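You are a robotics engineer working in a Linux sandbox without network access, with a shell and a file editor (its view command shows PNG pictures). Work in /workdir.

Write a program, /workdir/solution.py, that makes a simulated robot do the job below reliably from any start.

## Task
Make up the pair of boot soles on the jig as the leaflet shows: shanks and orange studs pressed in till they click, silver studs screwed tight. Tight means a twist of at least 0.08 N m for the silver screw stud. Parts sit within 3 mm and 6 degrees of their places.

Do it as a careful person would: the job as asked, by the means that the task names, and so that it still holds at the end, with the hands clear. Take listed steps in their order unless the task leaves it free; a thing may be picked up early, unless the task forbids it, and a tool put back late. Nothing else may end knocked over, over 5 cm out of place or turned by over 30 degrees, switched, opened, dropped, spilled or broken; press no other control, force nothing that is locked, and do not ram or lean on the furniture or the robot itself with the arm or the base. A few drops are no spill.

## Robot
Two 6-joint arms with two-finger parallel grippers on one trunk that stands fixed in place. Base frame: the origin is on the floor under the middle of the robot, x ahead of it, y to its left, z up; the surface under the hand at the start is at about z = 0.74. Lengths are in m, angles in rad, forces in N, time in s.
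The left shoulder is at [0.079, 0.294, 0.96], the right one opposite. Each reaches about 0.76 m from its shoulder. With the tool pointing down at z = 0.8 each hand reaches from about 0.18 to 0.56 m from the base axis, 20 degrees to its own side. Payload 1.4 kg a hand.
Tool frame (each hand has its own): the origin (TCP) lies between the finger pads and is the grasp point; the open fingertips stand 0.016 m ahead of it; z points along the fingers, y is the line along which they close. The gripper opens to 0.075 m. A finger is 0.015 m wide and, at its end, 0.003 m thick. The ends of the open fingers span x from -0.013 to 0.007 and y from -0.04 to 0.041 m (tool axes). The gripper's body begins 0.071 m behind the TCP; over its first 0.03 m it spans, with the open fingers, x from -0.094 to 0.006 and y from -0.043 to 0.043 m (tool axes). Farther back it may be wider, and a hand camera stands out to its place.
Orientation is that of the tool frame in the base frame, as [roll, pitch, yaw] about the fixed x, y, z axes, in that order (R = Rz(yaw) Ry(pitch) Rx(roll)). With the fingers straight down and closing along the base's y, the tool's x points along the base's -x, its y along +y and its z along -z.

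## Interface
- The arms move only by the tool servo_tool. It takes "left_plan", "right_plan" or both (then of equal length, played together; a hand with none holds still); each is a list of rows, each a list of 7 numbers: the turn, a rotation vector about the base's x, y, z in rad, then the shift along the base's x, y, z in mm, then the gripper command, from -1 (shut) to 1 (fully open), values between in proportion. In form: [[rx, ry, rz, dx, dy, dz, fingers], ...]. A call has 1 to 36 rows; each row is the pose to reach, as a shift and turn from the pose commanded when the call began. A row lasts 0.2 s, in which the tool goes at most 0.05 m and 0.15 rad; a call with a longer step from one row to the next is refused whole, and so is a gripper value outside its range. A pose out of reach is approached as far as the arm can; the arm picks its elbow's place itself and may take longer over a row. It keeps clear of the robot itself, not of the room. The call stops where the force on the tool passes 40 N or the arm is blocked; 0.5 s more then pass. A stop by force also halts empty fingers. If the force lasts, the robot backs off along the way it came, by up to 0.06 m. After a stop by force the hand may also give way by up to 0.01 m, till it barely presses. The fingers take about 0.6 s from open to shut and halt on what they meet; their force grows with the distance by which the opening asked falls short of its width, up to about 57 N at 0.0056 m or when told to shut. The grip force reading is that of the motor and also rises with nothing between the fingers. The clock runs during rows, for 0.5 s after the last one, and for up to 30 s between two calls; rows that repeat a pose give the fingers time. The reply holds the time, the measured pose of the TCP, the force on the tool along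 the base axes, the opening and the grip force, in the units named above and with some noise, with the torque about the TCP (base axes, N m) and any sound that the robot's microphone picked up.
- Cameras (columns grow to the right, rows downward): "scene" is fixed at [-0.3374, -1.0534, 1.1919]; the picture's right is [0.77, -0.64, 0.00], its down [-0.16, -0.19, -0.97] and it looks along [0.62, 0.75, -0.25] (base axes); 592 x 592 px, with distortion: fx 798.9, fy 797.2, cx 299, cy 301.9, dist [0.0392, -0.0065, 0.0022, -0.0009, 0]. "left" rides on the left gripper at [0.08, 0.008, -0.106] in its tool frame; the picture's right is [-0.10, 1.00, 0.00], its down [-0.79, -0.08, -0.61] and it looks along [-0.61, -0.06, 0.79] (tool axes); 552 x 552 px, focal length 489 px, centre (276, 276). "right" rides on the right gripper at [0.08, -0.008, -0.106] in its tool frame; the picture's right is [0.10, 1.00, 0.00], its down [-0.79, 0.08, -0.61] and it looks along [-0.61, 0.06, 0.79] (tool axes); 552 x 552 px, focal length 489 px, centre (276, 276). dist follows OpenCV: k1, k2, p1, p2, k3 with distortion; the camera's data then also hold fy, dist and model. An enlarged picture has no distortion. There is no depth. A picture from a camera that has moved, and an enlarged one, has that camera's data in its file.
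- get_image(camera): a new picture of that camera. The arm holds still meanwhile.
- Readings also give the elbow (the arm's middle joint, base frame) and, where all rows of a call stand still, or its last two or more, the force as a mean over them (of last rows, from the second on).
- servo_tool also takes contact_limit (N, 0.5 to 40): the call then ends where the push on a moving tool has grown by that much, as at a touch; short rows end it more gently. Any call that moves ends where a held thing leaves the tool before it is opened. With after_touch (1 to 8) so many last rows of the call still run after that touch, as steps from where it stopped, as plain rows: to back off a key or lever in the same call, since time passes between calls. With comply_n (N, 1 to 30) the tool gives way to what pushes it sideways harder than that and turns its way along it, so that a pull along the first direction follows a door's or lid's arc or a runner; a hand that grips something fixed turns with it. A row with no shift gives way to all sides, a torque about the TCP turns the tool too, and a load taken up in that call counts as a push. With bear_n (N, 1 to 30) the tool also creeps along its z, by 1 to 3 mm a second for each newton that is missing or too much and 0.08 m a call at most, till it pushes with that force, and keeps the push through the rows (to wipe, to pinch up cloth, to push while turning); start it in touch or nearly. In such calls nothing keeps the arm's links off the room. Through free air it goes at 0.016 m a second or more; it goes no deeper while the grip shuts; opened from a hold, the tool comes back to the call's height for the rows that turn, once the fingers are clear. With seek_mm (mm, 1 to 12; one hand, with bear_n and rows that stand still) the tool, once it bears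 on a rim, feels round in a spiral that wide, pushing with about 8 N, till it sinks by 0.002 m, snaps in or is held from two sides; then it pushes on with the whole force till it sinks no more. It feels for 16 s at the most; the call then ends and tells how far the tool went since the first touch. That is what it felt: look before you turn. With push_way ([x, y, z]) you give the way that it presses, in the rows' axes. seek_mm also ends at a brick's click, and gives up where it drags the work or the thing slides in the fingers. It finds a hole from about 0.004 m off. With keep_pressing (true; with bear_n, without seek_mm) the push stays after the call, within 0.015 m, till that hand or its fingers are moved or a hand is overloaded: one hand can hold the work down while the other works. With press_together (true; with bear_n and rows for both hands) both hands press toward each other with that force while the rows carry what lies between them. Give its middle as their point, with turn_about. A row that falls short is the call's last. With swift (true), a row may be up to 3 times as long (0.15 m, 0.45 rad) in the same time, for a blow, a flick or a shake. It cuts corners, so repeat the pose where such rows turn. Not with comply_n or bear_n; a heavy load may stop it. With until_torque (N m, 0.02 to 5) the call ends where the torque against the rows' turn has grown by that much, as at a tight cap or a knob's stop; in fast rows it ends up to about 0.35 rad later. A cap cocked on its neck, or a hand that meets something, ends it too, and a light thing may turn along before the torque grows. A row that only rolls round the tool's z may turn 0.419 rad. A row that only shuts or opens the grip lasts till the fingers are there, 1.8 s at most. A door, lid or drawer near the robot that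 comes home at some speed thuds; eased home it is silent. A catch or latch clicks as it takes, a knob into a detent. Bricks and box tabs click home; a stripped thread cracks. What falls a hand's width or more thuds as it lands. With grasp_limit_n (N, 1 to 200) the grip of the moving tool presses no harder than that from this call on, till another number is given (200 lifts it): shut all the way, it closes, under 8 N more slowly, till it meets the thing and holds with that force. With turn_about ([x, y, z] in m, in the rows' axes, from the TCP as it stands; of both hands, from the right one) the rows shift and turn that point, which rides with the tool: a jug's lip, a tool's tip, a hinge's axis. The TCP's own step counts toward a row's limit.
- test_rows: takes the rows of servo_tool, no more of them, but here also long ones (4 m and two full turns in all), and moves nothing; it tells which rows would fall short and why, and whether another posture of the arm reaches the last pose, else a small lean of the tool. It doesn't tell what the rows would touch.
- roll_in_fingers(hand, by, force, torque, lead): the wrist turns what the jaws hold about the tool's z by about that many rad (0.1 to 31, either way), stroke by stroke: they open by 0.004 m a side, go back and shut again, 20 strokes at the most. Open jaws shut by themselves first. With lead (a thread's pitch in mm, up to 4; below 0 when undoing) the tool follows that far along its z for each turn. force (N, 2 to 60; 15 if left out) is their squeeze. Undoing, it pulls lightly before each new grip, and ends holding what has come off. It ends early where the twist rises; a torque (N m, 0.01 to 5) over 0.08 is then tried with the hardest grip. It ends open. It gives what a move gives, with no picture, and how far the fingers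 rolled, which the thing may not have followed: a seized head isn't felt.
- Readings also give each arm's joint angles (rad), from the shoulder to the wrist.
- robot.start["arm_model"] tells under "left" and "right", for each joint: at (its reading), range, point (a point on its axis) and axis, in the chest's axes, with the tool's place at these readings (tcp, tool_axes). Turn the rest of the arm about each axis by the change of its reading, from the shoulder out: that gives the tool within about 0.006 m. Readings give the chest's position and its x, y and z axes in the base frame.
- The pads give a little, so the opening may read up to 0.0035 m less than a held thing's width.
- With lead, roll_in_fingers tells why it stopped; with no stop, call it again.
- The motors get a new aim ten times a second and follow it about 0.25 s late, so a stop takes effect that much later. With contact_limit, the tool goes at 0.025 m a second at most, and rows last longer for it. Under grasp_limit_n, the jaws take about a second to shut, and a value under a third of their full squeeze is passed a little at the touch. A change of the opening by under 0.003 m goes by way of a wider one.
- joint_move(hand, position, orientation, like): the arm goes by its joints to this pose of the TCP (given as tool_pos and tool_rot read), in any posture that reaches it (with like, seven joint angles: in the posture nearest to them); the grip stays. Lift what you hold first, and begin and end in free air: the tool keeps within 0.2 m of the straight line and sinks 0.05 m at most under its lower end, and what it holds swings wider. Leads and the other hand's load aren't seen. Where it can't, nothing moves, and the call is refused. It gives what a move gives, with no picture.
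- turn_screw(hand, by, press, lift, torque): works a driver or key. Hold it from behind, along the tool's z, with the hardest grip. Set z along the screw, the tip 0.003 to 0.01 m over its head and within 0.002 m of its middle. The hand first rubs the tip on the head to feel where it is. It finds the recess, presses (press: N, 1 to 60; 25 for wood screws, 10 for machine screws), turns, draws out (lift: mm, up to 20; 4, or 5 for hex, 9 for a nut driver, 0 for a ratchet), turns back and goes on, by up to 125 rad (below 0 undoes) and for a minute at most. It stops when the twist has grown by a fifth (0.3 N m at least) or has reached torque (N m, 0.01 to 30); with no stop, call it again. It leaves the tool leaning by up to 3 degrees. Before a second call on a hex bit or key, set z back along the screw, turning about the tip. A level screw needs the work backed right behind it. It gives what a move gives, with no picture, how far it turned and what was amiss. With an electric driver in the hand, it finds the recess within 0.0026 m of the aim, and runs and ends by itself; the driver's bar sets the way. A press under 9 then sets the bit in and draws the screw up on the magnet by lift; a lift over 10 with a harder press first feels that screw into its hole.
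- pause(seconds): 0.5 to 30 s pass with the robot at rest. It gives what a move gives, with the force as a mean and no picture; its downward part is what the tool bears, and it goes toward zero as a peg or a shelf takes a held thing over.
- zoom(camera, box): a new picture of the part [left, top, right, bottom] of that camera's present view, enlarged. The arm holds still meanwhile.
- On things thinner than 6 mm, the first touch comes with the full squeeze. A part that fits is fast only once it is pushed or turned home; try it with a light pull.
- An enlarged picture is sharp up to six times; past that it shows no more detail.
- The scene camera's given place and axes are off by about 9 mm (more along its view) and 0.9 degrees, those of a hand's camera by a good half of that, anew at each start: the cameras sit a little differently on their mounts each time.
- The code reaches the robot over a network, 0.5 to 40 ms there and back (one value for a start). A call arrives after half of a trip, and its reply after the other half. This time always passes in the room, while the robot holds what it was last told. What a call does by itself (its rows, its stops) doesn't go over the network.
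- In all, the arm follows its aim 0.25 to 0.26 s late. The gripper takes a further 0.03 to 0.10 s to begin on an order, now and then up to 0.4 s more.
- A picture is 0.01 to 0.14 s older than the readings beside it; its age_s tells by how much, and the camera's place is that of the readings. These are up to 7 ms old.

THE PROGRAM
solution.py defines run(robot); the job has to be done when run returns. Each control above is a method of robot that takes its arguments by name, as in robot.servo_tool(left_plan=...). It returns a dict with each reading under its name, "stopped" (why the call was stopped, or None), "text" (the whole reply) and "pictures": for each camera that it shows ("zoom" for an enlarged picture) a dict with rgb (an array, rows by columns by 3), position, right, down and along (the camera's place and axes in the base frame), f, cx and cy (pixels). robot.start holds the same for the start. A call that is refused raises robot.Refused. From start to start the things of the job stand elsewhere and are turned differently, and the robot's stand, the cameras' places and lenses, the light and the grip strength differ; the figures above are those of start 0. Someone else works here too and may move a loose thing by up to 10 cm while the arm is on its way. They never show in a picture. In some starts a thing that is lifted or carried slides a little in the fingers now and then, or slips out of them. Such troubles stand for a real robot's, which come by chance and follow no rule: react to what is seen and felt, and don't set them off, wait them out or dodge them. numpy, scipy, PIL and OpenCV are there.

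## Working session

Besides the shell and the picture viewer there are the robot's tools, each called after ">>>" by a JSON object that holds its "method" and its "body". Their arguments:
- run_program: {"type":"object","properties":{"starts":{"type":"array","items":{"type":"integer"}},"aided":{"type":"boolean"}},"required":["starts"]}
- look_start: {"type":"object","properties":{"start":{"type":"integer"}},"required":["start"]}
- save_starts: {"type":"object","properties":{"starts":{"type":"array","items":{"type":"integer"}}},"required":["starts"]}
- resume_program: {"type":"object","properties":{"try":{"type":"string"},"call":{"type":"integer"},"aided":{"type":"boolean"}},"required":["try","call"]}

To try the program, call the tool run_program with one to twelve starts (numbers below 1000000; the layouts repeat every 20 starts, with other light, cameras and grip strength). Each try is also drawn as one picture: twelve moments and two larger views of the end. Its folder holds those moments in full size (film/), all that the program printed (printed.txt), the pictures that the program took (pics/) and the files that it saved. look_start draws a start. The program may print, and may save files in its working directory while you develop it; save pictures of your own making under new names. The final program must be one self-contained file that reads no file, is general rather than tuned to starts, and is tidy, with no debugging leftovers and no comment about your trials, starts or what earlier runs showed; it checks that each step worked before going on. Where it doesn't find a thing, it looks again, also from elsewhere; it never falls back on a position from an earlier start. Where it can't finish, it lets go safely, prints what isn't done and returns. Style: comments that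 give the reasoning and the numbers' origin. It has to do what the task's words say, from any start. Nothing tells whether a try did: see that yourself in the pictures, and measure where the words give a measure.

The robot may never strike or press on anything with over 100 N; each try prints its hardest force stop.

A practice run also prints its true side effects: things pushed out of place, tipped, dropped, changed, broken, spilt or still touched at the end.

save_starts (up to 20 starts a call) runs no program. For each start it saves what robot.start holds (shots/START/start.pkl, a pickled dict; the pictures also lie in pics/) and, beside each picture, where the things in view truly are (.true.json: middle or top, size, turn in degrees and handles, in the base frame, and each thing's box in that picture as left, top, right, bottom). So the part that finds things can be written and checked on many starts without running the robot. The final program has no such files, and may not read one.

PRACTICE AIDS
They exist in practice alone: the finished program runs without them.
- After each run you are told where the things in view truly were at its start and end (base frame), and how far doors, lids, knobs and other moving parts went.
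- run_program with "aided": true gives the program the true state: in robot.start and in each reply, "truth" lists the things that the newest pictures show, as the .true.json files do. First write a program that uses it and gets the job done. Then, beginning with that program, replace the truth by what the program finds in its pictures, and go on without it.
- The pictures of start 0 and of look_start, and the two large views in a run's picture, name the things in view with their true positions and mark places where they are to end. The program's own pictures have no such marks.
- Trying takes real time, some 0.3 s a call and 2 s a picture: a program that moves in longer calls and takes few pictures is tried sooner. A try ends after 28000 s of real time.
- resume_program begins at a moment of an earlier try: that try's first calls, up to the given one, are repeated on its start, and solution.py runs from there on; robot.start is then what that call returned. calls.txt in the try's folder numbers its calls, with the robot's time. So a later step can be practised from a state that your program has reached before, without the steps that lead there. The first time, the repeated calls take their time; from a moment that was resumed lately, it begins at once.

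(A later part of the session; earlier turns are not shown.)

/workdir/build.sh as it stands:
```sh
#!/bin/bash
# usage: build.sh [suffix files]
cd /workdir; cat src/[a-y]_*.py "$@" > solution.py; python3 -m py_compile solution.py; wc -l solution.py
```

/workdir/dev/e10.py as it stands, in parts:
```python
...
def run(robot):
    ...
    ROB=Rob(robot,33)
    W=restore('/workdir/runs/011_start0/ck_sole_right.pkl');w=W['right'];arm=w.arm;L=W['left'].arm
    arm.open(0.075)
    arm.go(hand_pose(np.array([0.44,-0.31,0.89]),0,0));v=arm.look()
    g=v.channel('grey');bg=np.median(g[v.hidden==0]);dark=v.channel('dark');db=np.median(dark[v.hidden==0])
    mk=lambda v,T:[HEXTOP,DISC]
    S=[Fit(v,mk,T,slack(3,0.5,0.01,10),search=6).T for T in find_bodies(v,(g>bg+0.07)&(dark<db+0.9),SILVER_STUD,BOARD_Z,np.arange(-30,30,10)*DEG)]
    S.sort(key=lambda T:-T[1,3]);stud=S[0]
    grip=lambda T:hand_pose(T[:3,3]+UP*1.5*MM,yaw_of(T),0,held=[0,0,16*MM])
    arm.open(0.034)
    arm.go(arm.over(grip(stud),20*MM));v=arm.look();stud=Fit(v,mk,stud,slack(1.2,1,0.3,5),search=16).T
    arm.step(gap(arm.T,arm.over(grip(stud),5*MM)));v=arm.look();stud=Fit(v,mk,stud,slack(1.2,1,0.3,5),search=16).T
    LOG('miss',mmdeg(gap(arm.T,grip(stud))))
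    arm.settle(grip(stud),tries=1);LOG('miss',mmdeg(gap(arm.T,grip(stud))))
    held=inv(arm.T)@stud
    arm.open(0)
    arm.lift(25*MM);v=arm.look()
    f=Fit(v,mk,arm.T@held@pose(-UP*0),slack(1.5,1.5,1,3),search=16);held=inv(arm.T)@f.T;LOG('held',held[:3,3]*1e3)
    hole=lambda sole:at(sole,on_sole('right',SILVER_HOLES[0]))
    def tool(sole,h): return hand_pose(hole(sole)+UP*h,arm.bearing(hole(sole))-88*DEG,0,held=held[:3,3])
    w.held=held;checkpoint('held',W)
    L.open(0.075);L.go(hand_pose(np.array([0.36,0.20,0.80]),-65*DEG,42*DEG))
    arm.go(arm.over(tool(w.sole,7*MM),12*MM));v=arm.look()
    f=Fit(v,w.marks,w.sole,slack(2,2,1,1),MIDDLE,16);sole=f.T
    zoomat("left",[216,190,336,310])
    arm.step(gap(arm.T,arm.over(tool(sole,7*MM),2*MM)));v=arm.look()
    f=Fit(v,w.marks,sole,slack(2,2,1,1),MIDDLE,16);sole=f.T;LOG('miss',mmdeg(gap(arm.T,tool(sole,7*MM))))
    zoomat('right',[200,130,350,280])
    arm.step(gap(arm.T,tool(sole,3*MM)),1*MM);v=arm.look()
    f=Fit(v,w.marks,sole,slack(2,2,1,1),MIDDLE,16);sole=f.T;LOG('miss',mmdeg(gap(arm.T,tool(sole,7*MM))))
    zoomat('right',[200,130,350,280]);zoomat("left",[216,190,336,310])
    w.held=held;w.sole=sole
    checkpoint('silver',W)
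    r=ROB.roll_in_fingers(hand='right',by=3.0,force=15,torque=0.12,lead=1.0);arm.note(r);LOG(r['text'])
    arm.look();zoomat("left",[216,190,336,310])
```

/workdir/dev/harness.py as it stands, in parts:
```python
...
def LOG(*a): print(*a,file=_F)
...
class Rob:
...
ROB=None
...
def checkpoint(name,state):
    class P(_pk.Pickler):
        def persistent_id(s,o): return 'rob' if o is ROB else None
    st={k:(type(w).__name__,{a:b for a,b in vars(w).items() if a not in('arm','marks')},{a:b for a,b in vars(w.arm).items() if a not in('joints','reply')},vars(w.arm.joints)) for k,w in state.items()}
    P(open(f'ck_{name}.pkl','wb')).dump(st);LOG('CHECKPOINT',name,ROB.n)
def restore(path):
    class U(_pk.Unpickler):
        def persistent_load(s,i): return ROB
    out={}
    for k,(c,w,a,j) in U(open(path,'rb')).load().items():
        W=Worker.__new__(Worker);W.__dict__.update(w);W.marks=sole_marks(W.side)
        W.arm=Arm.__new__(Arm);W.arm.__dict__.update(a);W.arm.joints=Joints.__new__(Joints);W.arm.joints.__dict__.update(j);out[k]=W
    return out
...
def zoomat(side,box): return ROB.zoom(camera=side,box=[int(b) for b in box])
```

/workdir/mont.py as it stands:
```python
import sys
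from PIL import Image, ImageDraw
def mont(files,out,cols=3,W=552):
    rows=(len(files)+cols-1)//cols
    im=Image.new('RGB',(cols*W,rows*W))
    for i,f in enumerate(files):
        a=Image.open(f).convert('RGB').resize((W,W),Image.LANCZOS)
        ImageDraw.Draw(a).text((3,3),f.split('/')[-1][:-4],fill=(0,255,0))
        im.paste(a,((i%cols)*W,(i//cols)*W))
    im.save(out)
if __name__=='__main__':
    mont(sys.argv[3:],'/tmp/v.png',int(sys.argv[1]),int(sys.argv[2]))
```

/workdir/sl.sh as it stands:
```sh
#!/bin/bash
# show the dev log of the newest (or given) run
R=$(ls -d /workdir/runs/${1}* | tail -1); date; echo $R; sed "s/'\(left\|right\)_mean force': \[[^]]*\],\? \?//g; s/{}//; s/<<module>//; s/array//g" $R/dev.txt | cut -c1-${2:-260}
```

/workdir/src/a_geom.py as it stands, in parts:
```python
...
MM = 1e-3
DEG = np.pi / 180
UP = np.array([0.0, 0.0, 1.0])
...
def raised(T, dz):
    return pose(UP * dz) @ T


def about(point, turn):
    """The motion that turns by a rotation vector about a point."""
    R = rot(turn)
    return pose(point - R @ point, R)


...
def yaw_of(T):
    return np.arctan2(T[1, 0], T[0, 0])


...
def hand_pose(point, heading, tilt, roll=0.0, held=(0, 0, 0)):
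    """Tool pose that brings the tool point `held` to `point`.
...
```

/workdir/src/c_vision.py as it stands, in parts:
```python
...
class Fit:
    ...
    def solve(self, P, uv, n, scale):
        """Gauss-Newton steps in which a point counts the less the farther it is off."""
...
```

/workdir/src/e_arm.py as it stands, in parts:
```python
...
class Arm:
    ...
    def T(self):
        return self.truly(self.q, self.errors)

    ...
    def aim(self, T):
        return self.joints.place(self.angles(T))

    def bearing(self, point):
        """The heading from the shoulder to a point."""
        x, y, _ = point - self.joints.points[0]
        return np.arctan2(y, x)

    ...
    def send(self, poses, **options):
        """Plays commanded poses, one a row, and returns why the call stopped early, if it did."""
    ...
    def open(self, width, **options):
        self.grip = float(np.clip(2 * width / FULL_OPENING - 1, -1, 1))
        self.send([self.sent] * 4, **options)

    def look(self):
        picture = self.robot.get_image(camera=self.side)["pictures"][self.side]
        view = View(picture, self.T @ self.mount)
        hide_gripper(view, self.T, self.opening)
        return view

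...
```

View /tmp/v.png

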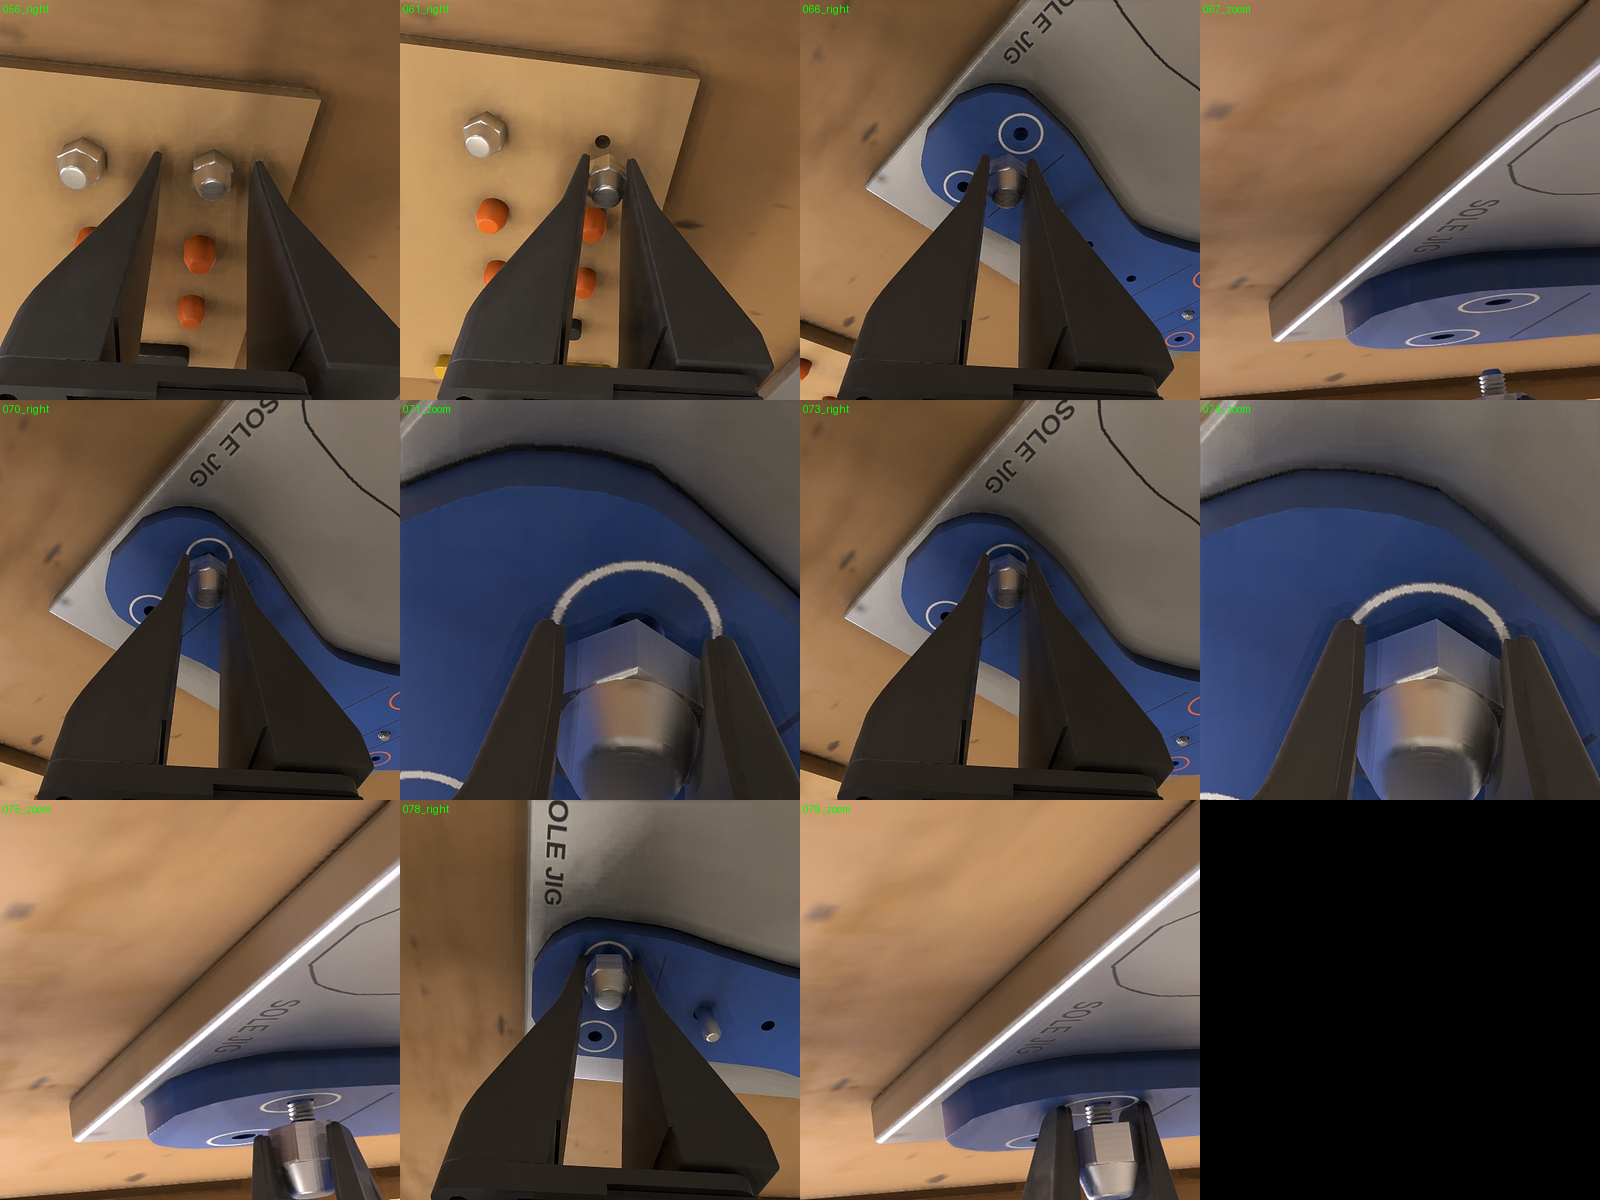

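```bash
cd /workdir && python3 - <<'E'
p='/workdir/dev/e10.py';s=open(p).read()
s=s.replace("hand_pose(T[:3,3]+UP*1.5*MM,yaw_of(T),0,held=[0,0,16*MM])","hand_pose(T[:3,3]+UP*3*MM,yaw_of(T),13*DEG,held=[0,0,16*MM])")
s=s.replace("arm.bearing(hole(sole))-88*DEG,0,","arm.bearing(hole(sole))+90*DEG,13*DEG,")
s=s.replace("hand_pose(np.array([0.36,0.20,0.80]),-65*DEG,42*DEG)","hand_pose(np.array([0.35,0.22,0.81]),-65*DEG,45*DEG)")
s=s.replace('zoomat("left",[216,190,336,310])','zoomat("left",[226,230,336,340])')
s=s[:s.index("    r=ROB.roll_in")]
s+='''    P=hole(sole);T0=tool(sole,4*MM)
    def stud():
        LOG('   stud by arm',((arm.T@held)[:3,3]-P)*1e3,'truth',[(t['centre'],t['yaw'],t['tilt']) for t in ROB.truth or [] if 'silver' in t['name'] and abs(t['centre'][1])<0.1])
    for k in range(3):
        path=[arm.aim(about(P,-UP*a)@T0) for a in np.linspace(0,np.pi,25)]
        for part in (path[:9],path[9:17],path[17:]):
            arm.send(part+part[-1:]*2);stud()
        zoomat("left",[226,230,336,340]);stud()
        arm.open(0.026);stud()
        arm.send(path[::-1]+path[:1]*2);arm.look();stud()
        arm.open(0);stud()
    w.P=P;w.T0=T0;checkpoint('turned',W)
'''
open('/workdir/dev/e11.py','w').write(s)
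E
./build.sh dev/harness.py dev/e11.py
```

```text
915 solution.py
```

>>> {"method": "resume_program", "body": {"try": "011_start0", "call": 33, "aided": true}}

```text
start 0: the program ran to its end; ended at 157 s after 48 calls; force stops 0; side effects: sole stud right is still touched; picture: runs/017_start0/film.png
truly, at the start (base frame, m): left boot sole middle [0.575, 0.362, 0.757], turned -92.0 degrees; right boot sole middle [0.552, -0.437, 0.757], turned -84.0 degrees; yellow clamp bar middle [0.645, -0.313, 0.758], turned -86.0 degrees; black shank middle [0.616, 0.234, 0.754], turned 0.0 degrees; orange stud middle [0.521, 0.209, 0.756], turned -90.0 degrees; orange stud middle [0.52, 0.259, 0.756], turned -90.0 degrees; orange stud middle [0.566, 0.209, 0.756], turned -90.0 degrees; orange stud middle [0.565, 0.259, 0.756], turned -90.0 degrees; silver screw stud middle [0.476, 0.208, 0.757], turned -90.0 degrees; silver screw stud middle [0.475, 0.258, 0.757], turned -90.0 degrees; black shank middle [0.584, -0.306, 0.754], turned 4.0 degrees; orange stud middle [0.488, -0.288, 0.756], turned -86.0 degrees; orange stud middle [0.491, -0.337, 0.756], turned -86.0 degrees; orange stud middle [0.533, -0.285, 0.756], turned -86.0 degrees; orange stud middle [0.536, -0.335, 0.756], turned -86.0 degrees; silver screw stud middle [0.443, -0.29, 0.757], turned -86.0 degrees
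truly, at the end (base frame, m): left boot sole middle [0.575, 0.362, 0.757], turned -92.0 degrees; right boot sole middle [0.567, -0.039, 0.757], turned -90.0 degrees; yellow clamp bar middle [0.645, -0.313, 0.758], turned -86.0 degrees; black shank middle [0.616, 0.234, 0.754], turned 0.0 degrees; orange stud middle [0.521, 0.209, 0.756], turned -90.0 degrees; orange stud middle [0.52, 0.259, 0.756], turned -90.0 degrees; orange stud middle [0.566, 0.209, 0.756], turned -90.0 degrees; orange stud middle [0.565, 0.259, 0.756], turned -90.0 degrees; silver screw stud middle [0.476, 0.208, 0.757], turned -90.0 degrees; silver screw stud middle [0.475, 0.258, 0.757], turned -90.0 degrees; black shank middle [0.584, -0.306, 0.754], turned 4.0 degrees; orange stud middle [0.488, -0.288, 0.756], turned -86.0 degrees; orange stud middle [0.491, -0.337, 0.756], turned -86.0 degrees; orange stud middle [0.533, -0.285, 0.756], turned -86.0 degrees; orange stud middle [0.536, -0.335, 0.756], turned -86.0 degrees; silver screw stud middle [0.468, -0.019, 0.77], turned -144.0 degrees
```

```bash
cd /workdir && ./sl.sh 017 250 | tail -72; cd runs/017_start0; python3 ../../mont.py 4 400 $(ls pics/*.png | tail -12)
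```

```text
#42 t=85.5  right _send<step<settle  (4, ([1.5, 2.7, -5.0])) -> [437.8 -289.2 771.6] F [0.0, 0.4, 0.2] M [-0.02, 0.03, -0.03] w 0.0341 0.1   0.8s
miss [-0.1 -0.2 -0.4 -0.1 0.2 0.0]
#43 t=87.1  right _send<open<run  (4, ([0.0, 0.0, 0.0])) -> [438.3 -288.9 771.9] F [-0.9, -0.3, 0.4] M [-0.01, 0.01, -0.01] w 0.0138 57.2   1.8s
#44 t=89.0  right _send<step<lift  (7, ([-0.0, -0.0, 33.0])) -> [437.4 -290.0 798.9] F [-2.7, 0.5, -0.7] M [-0.05, 0.0, -0.09] w 0.0138 57.0   1.8s
#45 pic 4 right ['_look', 'run']
   fit run share 0.57 n 28 x [-0.1 0.1 -0.3 0.1 -0.2 -0.1] doubt [0.8 0.3 0.7 0.9 0.9 2.3] T [435.5 -287.8 779.1] [0.0 0.3 2.9]
held [1.1 -0.1 19.6]
CHECKPOINT held 45
#46 t=90.5  left _send<open<run  (4, ([0.0, 0.0, 0.0])) -> [298.1 361.8 959.9] F [-0.3, -0.5, 1.0] M [0.06, 0.04, -0.02] w 0.0749 0.1   1.1s
#47 t=94.9  left _send<go<run  (19, ([50.0, -140.0, -149.5])) -> [351.4 219.3 812.3] F [0.8, 0.6, 0.8] M [-0.03, 0.01, -0.01] w 0.0749 0.0   3.5s
#48 t=100.9  right _send<go<run  (27, ([27.9, 266.2, -2.6])) -> [467.5 -23.2 803.7] F [-1.4, -1.7, 0.3] M [0.02, 0.03, 0.03] w 0.0138 57.1   5.6s
#49 pic 5 right ['_look', 'run']
   fit run share 0.91 n 164 x [0.9 -0.5 -0.7 0.6 0.2 0.1] doubt [0.1 0.2 0.4 0.2 0.2 0.1] T [505.5 -35.4 759.8] [0.4 -0.1 0.1]
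#50 pic 6 left ['run', '<module>']
#51 t=103.1  right _send<step<run  (7, ([1.9, 5.2, -13.2])) -> [469.7 -17.6 789.7] F [-2.0, -0.7, 0.4] M [-0.03, 0.02, 0.03] w 0.0138 56.5   1.8s
#52 pic 7 right ['_look', 'run']
   fit run share 0.82 n 142 x [0.2 -0.3 -0.2 -0.0 -0.1 -0.1] doubt [0.1 0.2 0.3 0.2 0.2 0.1] T [505.7 -35.7 759.5] [0.4 -0.2 0.0]
miss [0.1 0.4 -1.6 0.0 -0.1 0.1]
#53 pic 8 right ['run', '<module>']
#54 t=105.4  right _send<step<run  (8, ([0.1, 0.4, -5.6])) -> [469.9 -17.1 787.3] F [-0.5, -0.9, 2.2] M [0.07, 0.07, 0.01] w 0.0138 56.8   2.1s
#55 pic 9 right ['_look', 'run']
   fit run share 0.76 n 127 x [-0.2 -0.2 0.4 -0.4 -0.0 -0.2] doubt [0.1 0.3 0.3 0.2 0.2 0.2] T [505.5 -35.6 759.9] [-0.0 -0.2 -0.2]
miss [-0.2 0.1 1.1 0.0 -0.1 0.1]
#56 pic 10 right ['run', '<module>']
#57 pic 11 left ['run', '<module>']
CHECKPOINT silver 57
#58 t=108.6  right _send<run  (11, ([-3.5, -1.5, 3.6])) -> [465.7 -18.0 787.3] F [-2.9, -2.0, 2.0] M [0.03, -0.06, 0.08] w 0.0138 57.2   2.9s
   stud by arm [-0.7 -0.6 5.8] truth [([0.468, -0.019, 0.772], -24.0, 1)]
#59 t=111.1  right _send<run  (10, ([-2.2, 2.6, -0.0])) -> [463.5 -15.3 787.2] F [-3.2, -2.2, 0.6] M [0.1, -0.22, -0.02] w 0.0138 56.8   3.5s
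   stud by arm [-0.7 -0.5 5.7] truth [([0.468, -0.019, 0.771], -84.0, 0)]
#60 t=113.7  right _send<run  (10, ([1.1, 3.1, -0.1])) -> [464.3 -10.9 786.9] F [-1.6, -1.8, 0.0] M [-0.01, -0.03, 0.01] w 0.0138 56.7   2.7s
   stud by arm [-1.0 0.9 5.6] truth [([0.468, -0.019, 0.771], -144.0, 0)]
#61 pic 12 left ['run', '<module>']
   stud by arm [-1.0 0.9 5.6] truth [([0.468, -0.019, 0.771], -144.0, 0)]
#62 t=115.3  right _send<open<run  (4, ([0.0, 0.0, 0.0])) -> [464.6 -11.4 786.8] F [-1.2, -1.5, 0.7] M [0.02, -0.02, -0.01] w 0.0259 0.0   0.9s
   stud by arm [-0.7 0.4 5.5] truth [([0.468, -0.019, 0.771], -144.0, 0)]
#63 t=121.2  right _send<run  (27, ([4.3, -5.1, 0.1])) -> [470.7 -16.9 787.1] F [-0.1, 0.2, 0.1] M [-0.02, -0.01, -0.01] w 0.0259 0.0   3.7s
#64 pic 13 right ['_look', 'run']
   stud by arm [1.2 0.1 5.6] truth [([0.468, -0.019, 0.771], -144.0, 0)]
#65 t=122.8  right _send<open<run  (4, ([0.0, 0.0, 0.0])) -> [470.0 -17.4 786.9] F [-1.7, -1.5, -0.1] M [0.09, -0.03, 0.01] w 0.0138 56.9   1.3s
   stud by arm [0.4 -0.4 5.5] truth [([0.468, -0.02, 0.771], -145.0, 0)]
#66 t=125.8  right _send<run  (11, ([-3.3, -0.5, 0.1])) -> [465.4 -17.6 787.0] F [-1.9, -2.0, 0.8] M [0.05, -0.13, 0.07] w 0.0138 56.9   3.8s
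   stud by arm [-1.0 -0.3 5.5] truth [([0.468, -0.019, 0.771], 156.0, 0)]
#67 t=128.3  right _send<run  (10, ([-2.2, 2.6, -0.0])) -> [462.5 -15.3 786.6] F [-0.8, -0.1, 0.2] M [0.02, 0.04, 0.04] w 0.0138 57.0   3.3s
   stud by arm [-1.7 -0.5 5.1] truth [([0.468, -0.019, 0.771], 96.0, 0)]
#68 t=130.9  right _send<run  (10, ([1.1, 3.1, -0.1])) -> [464.0 -10.6 786.2] F [-3.9, -2.1, -0.7] M [-0.03, 0.17, 0.0] w 0.0138 56.7   2.9s
   stud by arm [-1.4 1.3 4.9] truth [([0.468, -0.019, 0.771], 36.0, 0)]
#69 pic 14 left ['run', '<module>']
   stud by arm [-1.4 1.3 4.9] truth [([0.468, -0.019, 0.771], 36.0, 0)]
#70 t=132.3  right _send<open<run  (4, ([0.0, 0.0, 0.0])) -> [464.2 -10.8 786.6] F [-0.7, -0.5, 0.1] M [0.0, 0.02, 0.03] w 0.0257 0.2   0.9s
   stud by arm [-1.2 1.1 5.3] truth [([0.468, -0.019, 0.771], 36.0, 0)]
#71 t=138.2  right _send<run  (27, ([4.3, -5.1, 0.1])) -> [471.3 -16.0 787.6] F [6.1, 4.1, -0.5] M [-0.09, 0.02, 0.02] w 0.0257 0.0   3.6s
#72 pic 15 right ['_look', 'run']
   stud by arm [1.8 1.0 6.1] truth [([0.468, -0.019, 0.771], 36.0, 0)]
#73 t=139.8  right _send<open<run  (4, ([0.0, 0.0, 0.0])) -> [469.8 -17.3 787.2] F [-2.3, -1.3, 1.3] M [0.06, -0.06, 0.0] w 0.0137 56.7   1.4s
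   stud by arm [0.2 -0.3 5.8] truth [([0.468, -0.019, 0.771], 35.0, 0)]
#74 t=142.8  right _send<run  (11, ([-3.3, -0.5, 0.1])) -> [465.3 -18.1 787.1] F [-3.3, -2.0, -0.6] M [0.15, -0.13, 0.03] w 0.0137 57.0   3.0s
   stud by arm [-1.2 -0.8 5.6] truth [([0.468, -0.019, 0.77], -24.0, 0)]
#75 t=145.3  right _send<run  (10, ([-2.2, 2.6, -0.0])) -> [462.3 -15.0 787.4] F [0.9, -0.6, 0.0] M [0.02, 0.05, 0.04] w 0.0137 57.3   2.8s
   stud by arm [-2.0 -0.2 5.9] truth [([0.468, -0.019, 0.77], -84.0, 0)]
#76 t=147.9  right _send<run  (10, ([1.1, 3.1, -0.1])) -> [464.2 -10.9 786.7] F [-0.8, 0.0, 0.4] M [-0.01, 0.0, 0.05] w 0.0137 57.3   3.2s
   stud by arm [-1.2 1.0 5.4] truth [([0.468, -0.019, 0.77], -144.0, 0)]
#77 pic 16 left ['run', '<module>']
   stud by arm [-1.2 1.0 5.4] truth [([0.468, -0.019, 0.77], -144.0, 0)]
#78 t=149.5  right _send<open<run  (4, ([0.0, 0.0, 0.0])) -> [464.4 -10.7 786.6] F [-0.1, 1.0, 0.3] M [-0.01, 0.04, 0.0] w 0.0259 0.1   1.2s
   stud by arm [-0.9 1.1 5.3] truth [([0.468, -0.019, 0.77], -144.0, 0)]
#79 t=155.4  right _send<run  (27, ([4.3, -5.1, 0.1])) -> [471.1 -17.2 787.2] F [0.5, 0.7, 0.1] M [0.01, -0.02, 0.02] w 0.0259 0.1   3.4s
#80 pic 17 right ['_look', 'run']
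   stud by arm [1.6 -0.2 5.7] truth [([0.468, -0.019, 0.77], -144.0, 0)]
#81 t=157.0  right _send<open<run  (4, ([0.0, 0.0, 0.0])) -> [470.2 -17.7 787.3] F [-1.9, -2.2, -0.7] M [0.06, -0.08, 0.02] w 0.014 57.2   1.3s
   stud by arm [0.6 -0.8 5.9] truth [([0.468, -0.019, 0.77], -144.0, 0)]
CHECKPOINT turned 81
```

View /tmp/v.png

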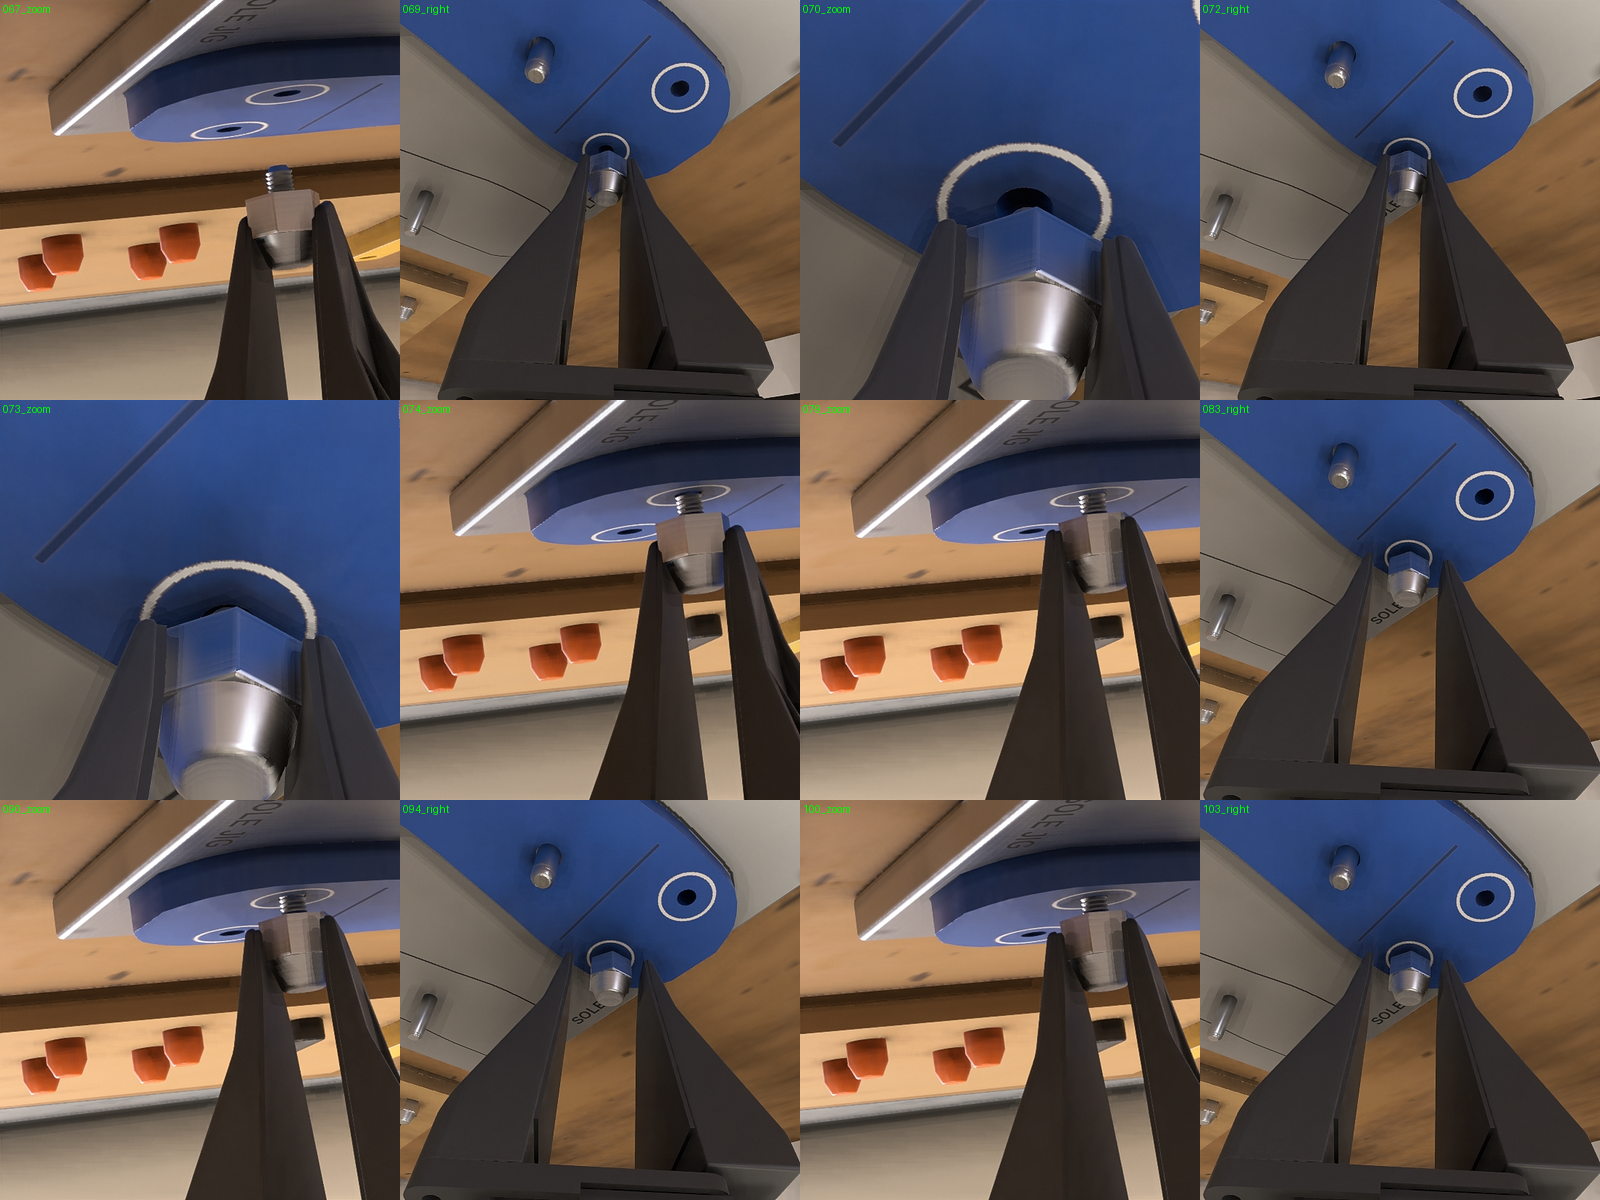

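```bash
cd /workdir && cat > dev/e12.py <<'E'
def run(robot):
    global ROB
    ROB=Rob(robot,81)
    W=restore('/workdir/runs/017_start0/ck_turned.pkl');w=W['right'];arm=w.arm;L=W['left'].arm
    P=w.P;T0=w.T0;held=w.held
    def stud():
        c=arm.joints.solve(arm.sent,arm.q,False)
        LOG('   stud by arm',((arm.T@held)[:3,3]-P)*1e3,'lag',(c-arm.q)*1e3,'q6 %.3f'%arm.q[5],'truth',[(t['centre'],t['yaw'],t['tilt']) for t in ROB.truth or [] if 'silver' in t['name'] and abs(t['centre'][1])<0.1])
    for k in range(14):
        T1=raised(T0,-min(0.6*k,4.5)*MM)
        path=[arm.aim(about(P,-UP*a)@T1) for a in np.linspace(0,np.pi,25)]
        stop=arm.send(path[1:],until_torque=0.12);stud()
        if stop: break
        arm.grip=-0.3
        arm.send(path[-1:]*2+path[::-2]+path[:1],swift=True);stud()
        arm.open(0);stud()
    checkpoint('tight',W)
    zoomat("left",[226,230,336,340]);arm.look();stud()
    arm.send([arm.sent]*3);stud()
    for k in range(22):
        T=about(P,-UP*(0.02 if k<10 else 0.04))@arm.sent
        arm.send([T]*4);stud()
        if arm.reply.get('heard'): break
    zoomat("left",[226,230,336,340]);arm.look()
E
./build.sh dev/harness.py dev/e12.py
```

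```text
890 solution.py
```

>>> {"method": "resume_program", "body": {"try": "017_start0", "call": 81, "aided": true}}

```text
start 0: the program ran to its end; ended at 303 s after 55 calls; force stops 0; side effects: sole stud right is still touched; picture: runs/018_start0/film.png
truly, at the start (base frame, m): left boot sole middle [0.575, 0.362, 0.757], turned -92.0 degrees; right boot sole middle [0.552, -0.437, 0.757], turned -84.0 degrees; yellow clamp bar middle [0.645, -0.313, 0.758], turned -86.0 degrees; black shank middle [0.616, 0.234, 0.754], turned 0.0 degrees; orange stud middle [0.521, 0.209, 0.756], turned -90.0 degrees; orange stud middle [0.52, 0.259, 0.756], turned -90.0 degrees; orange stud middle [0.566, 0.209, 0.756], turned -90.0 degrees; orange stud middle [0.565, 0.259, 0.756], turned -90.0 degrees; silver screw stud middle [0.476, 0.208, 0.757], turned -90.0 degrees; silver screw stud middle [0.475, 0.258, 0.757], turned -90.0 degrees; black shank middle [0.584, -0.306, 0.754], turned 4.0 degrees; orange stud middle [0.488, -0.288, 0.756], turned -86.0 degrees; orange stud middle [0.491, -0.337, 0.756], turned -86.0 degrees; orange stud middle [0.533, -0.285, 0.756], turned -86.0 degrees; orange stud middle [0.536, -0.335, 0.756], turned -86.0 degrees; silver screw stud middle [0.443, -0.29, 0.757], turned -86.0 degrees
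truly, at the end (base frame, m): left boot sole middle [0.575, 0.362, 0.757], turned -92.0 degrees; right boot sole middle [0.567, -0.039, 0.756], turned -91.0 degrees; yellow clamp bar middle [0.645, -0.313, 0.758], turned -86.0 degrees; black shank middle [0.616, 0.234, 0.754], turned 0.0 degrees; orange stud middle [0.521, 0.209, 0.756], turned -90.0 degrees; orange stud middle [0.52, 0.259, 0.756], turned -90.0 degrees; orange stud middle [0.566, 0.209, 0.756], turned -90.0 degrees; orange stud middle [0.565, 0.259, 0.756], turned -90.0 degrees; silver screw stud middle [0.476, 0.208, 0.757], turned -90.0 degrees; silver screw stud middle [0.475, 0.258, 0.757], turned -90.0 degrees; black shank middle [0.584, -0.306, 0.754], turned 4.0 degrees; orange stud middle [0.488, -0.288, 0.756], turned -86.0 degrees; orange stud middle [0.491, -0.337, 0.756], turned -86.0 degrees; orange stud middle [0.533, -0.285, 0.756], turned -86.0 degrees; orange stud middle [0.536, -0.335, 0.756], turned -86.0 degrees; silver screw stud middle [0.468, -0.019, 0.766], turned 34.0 degrees
```

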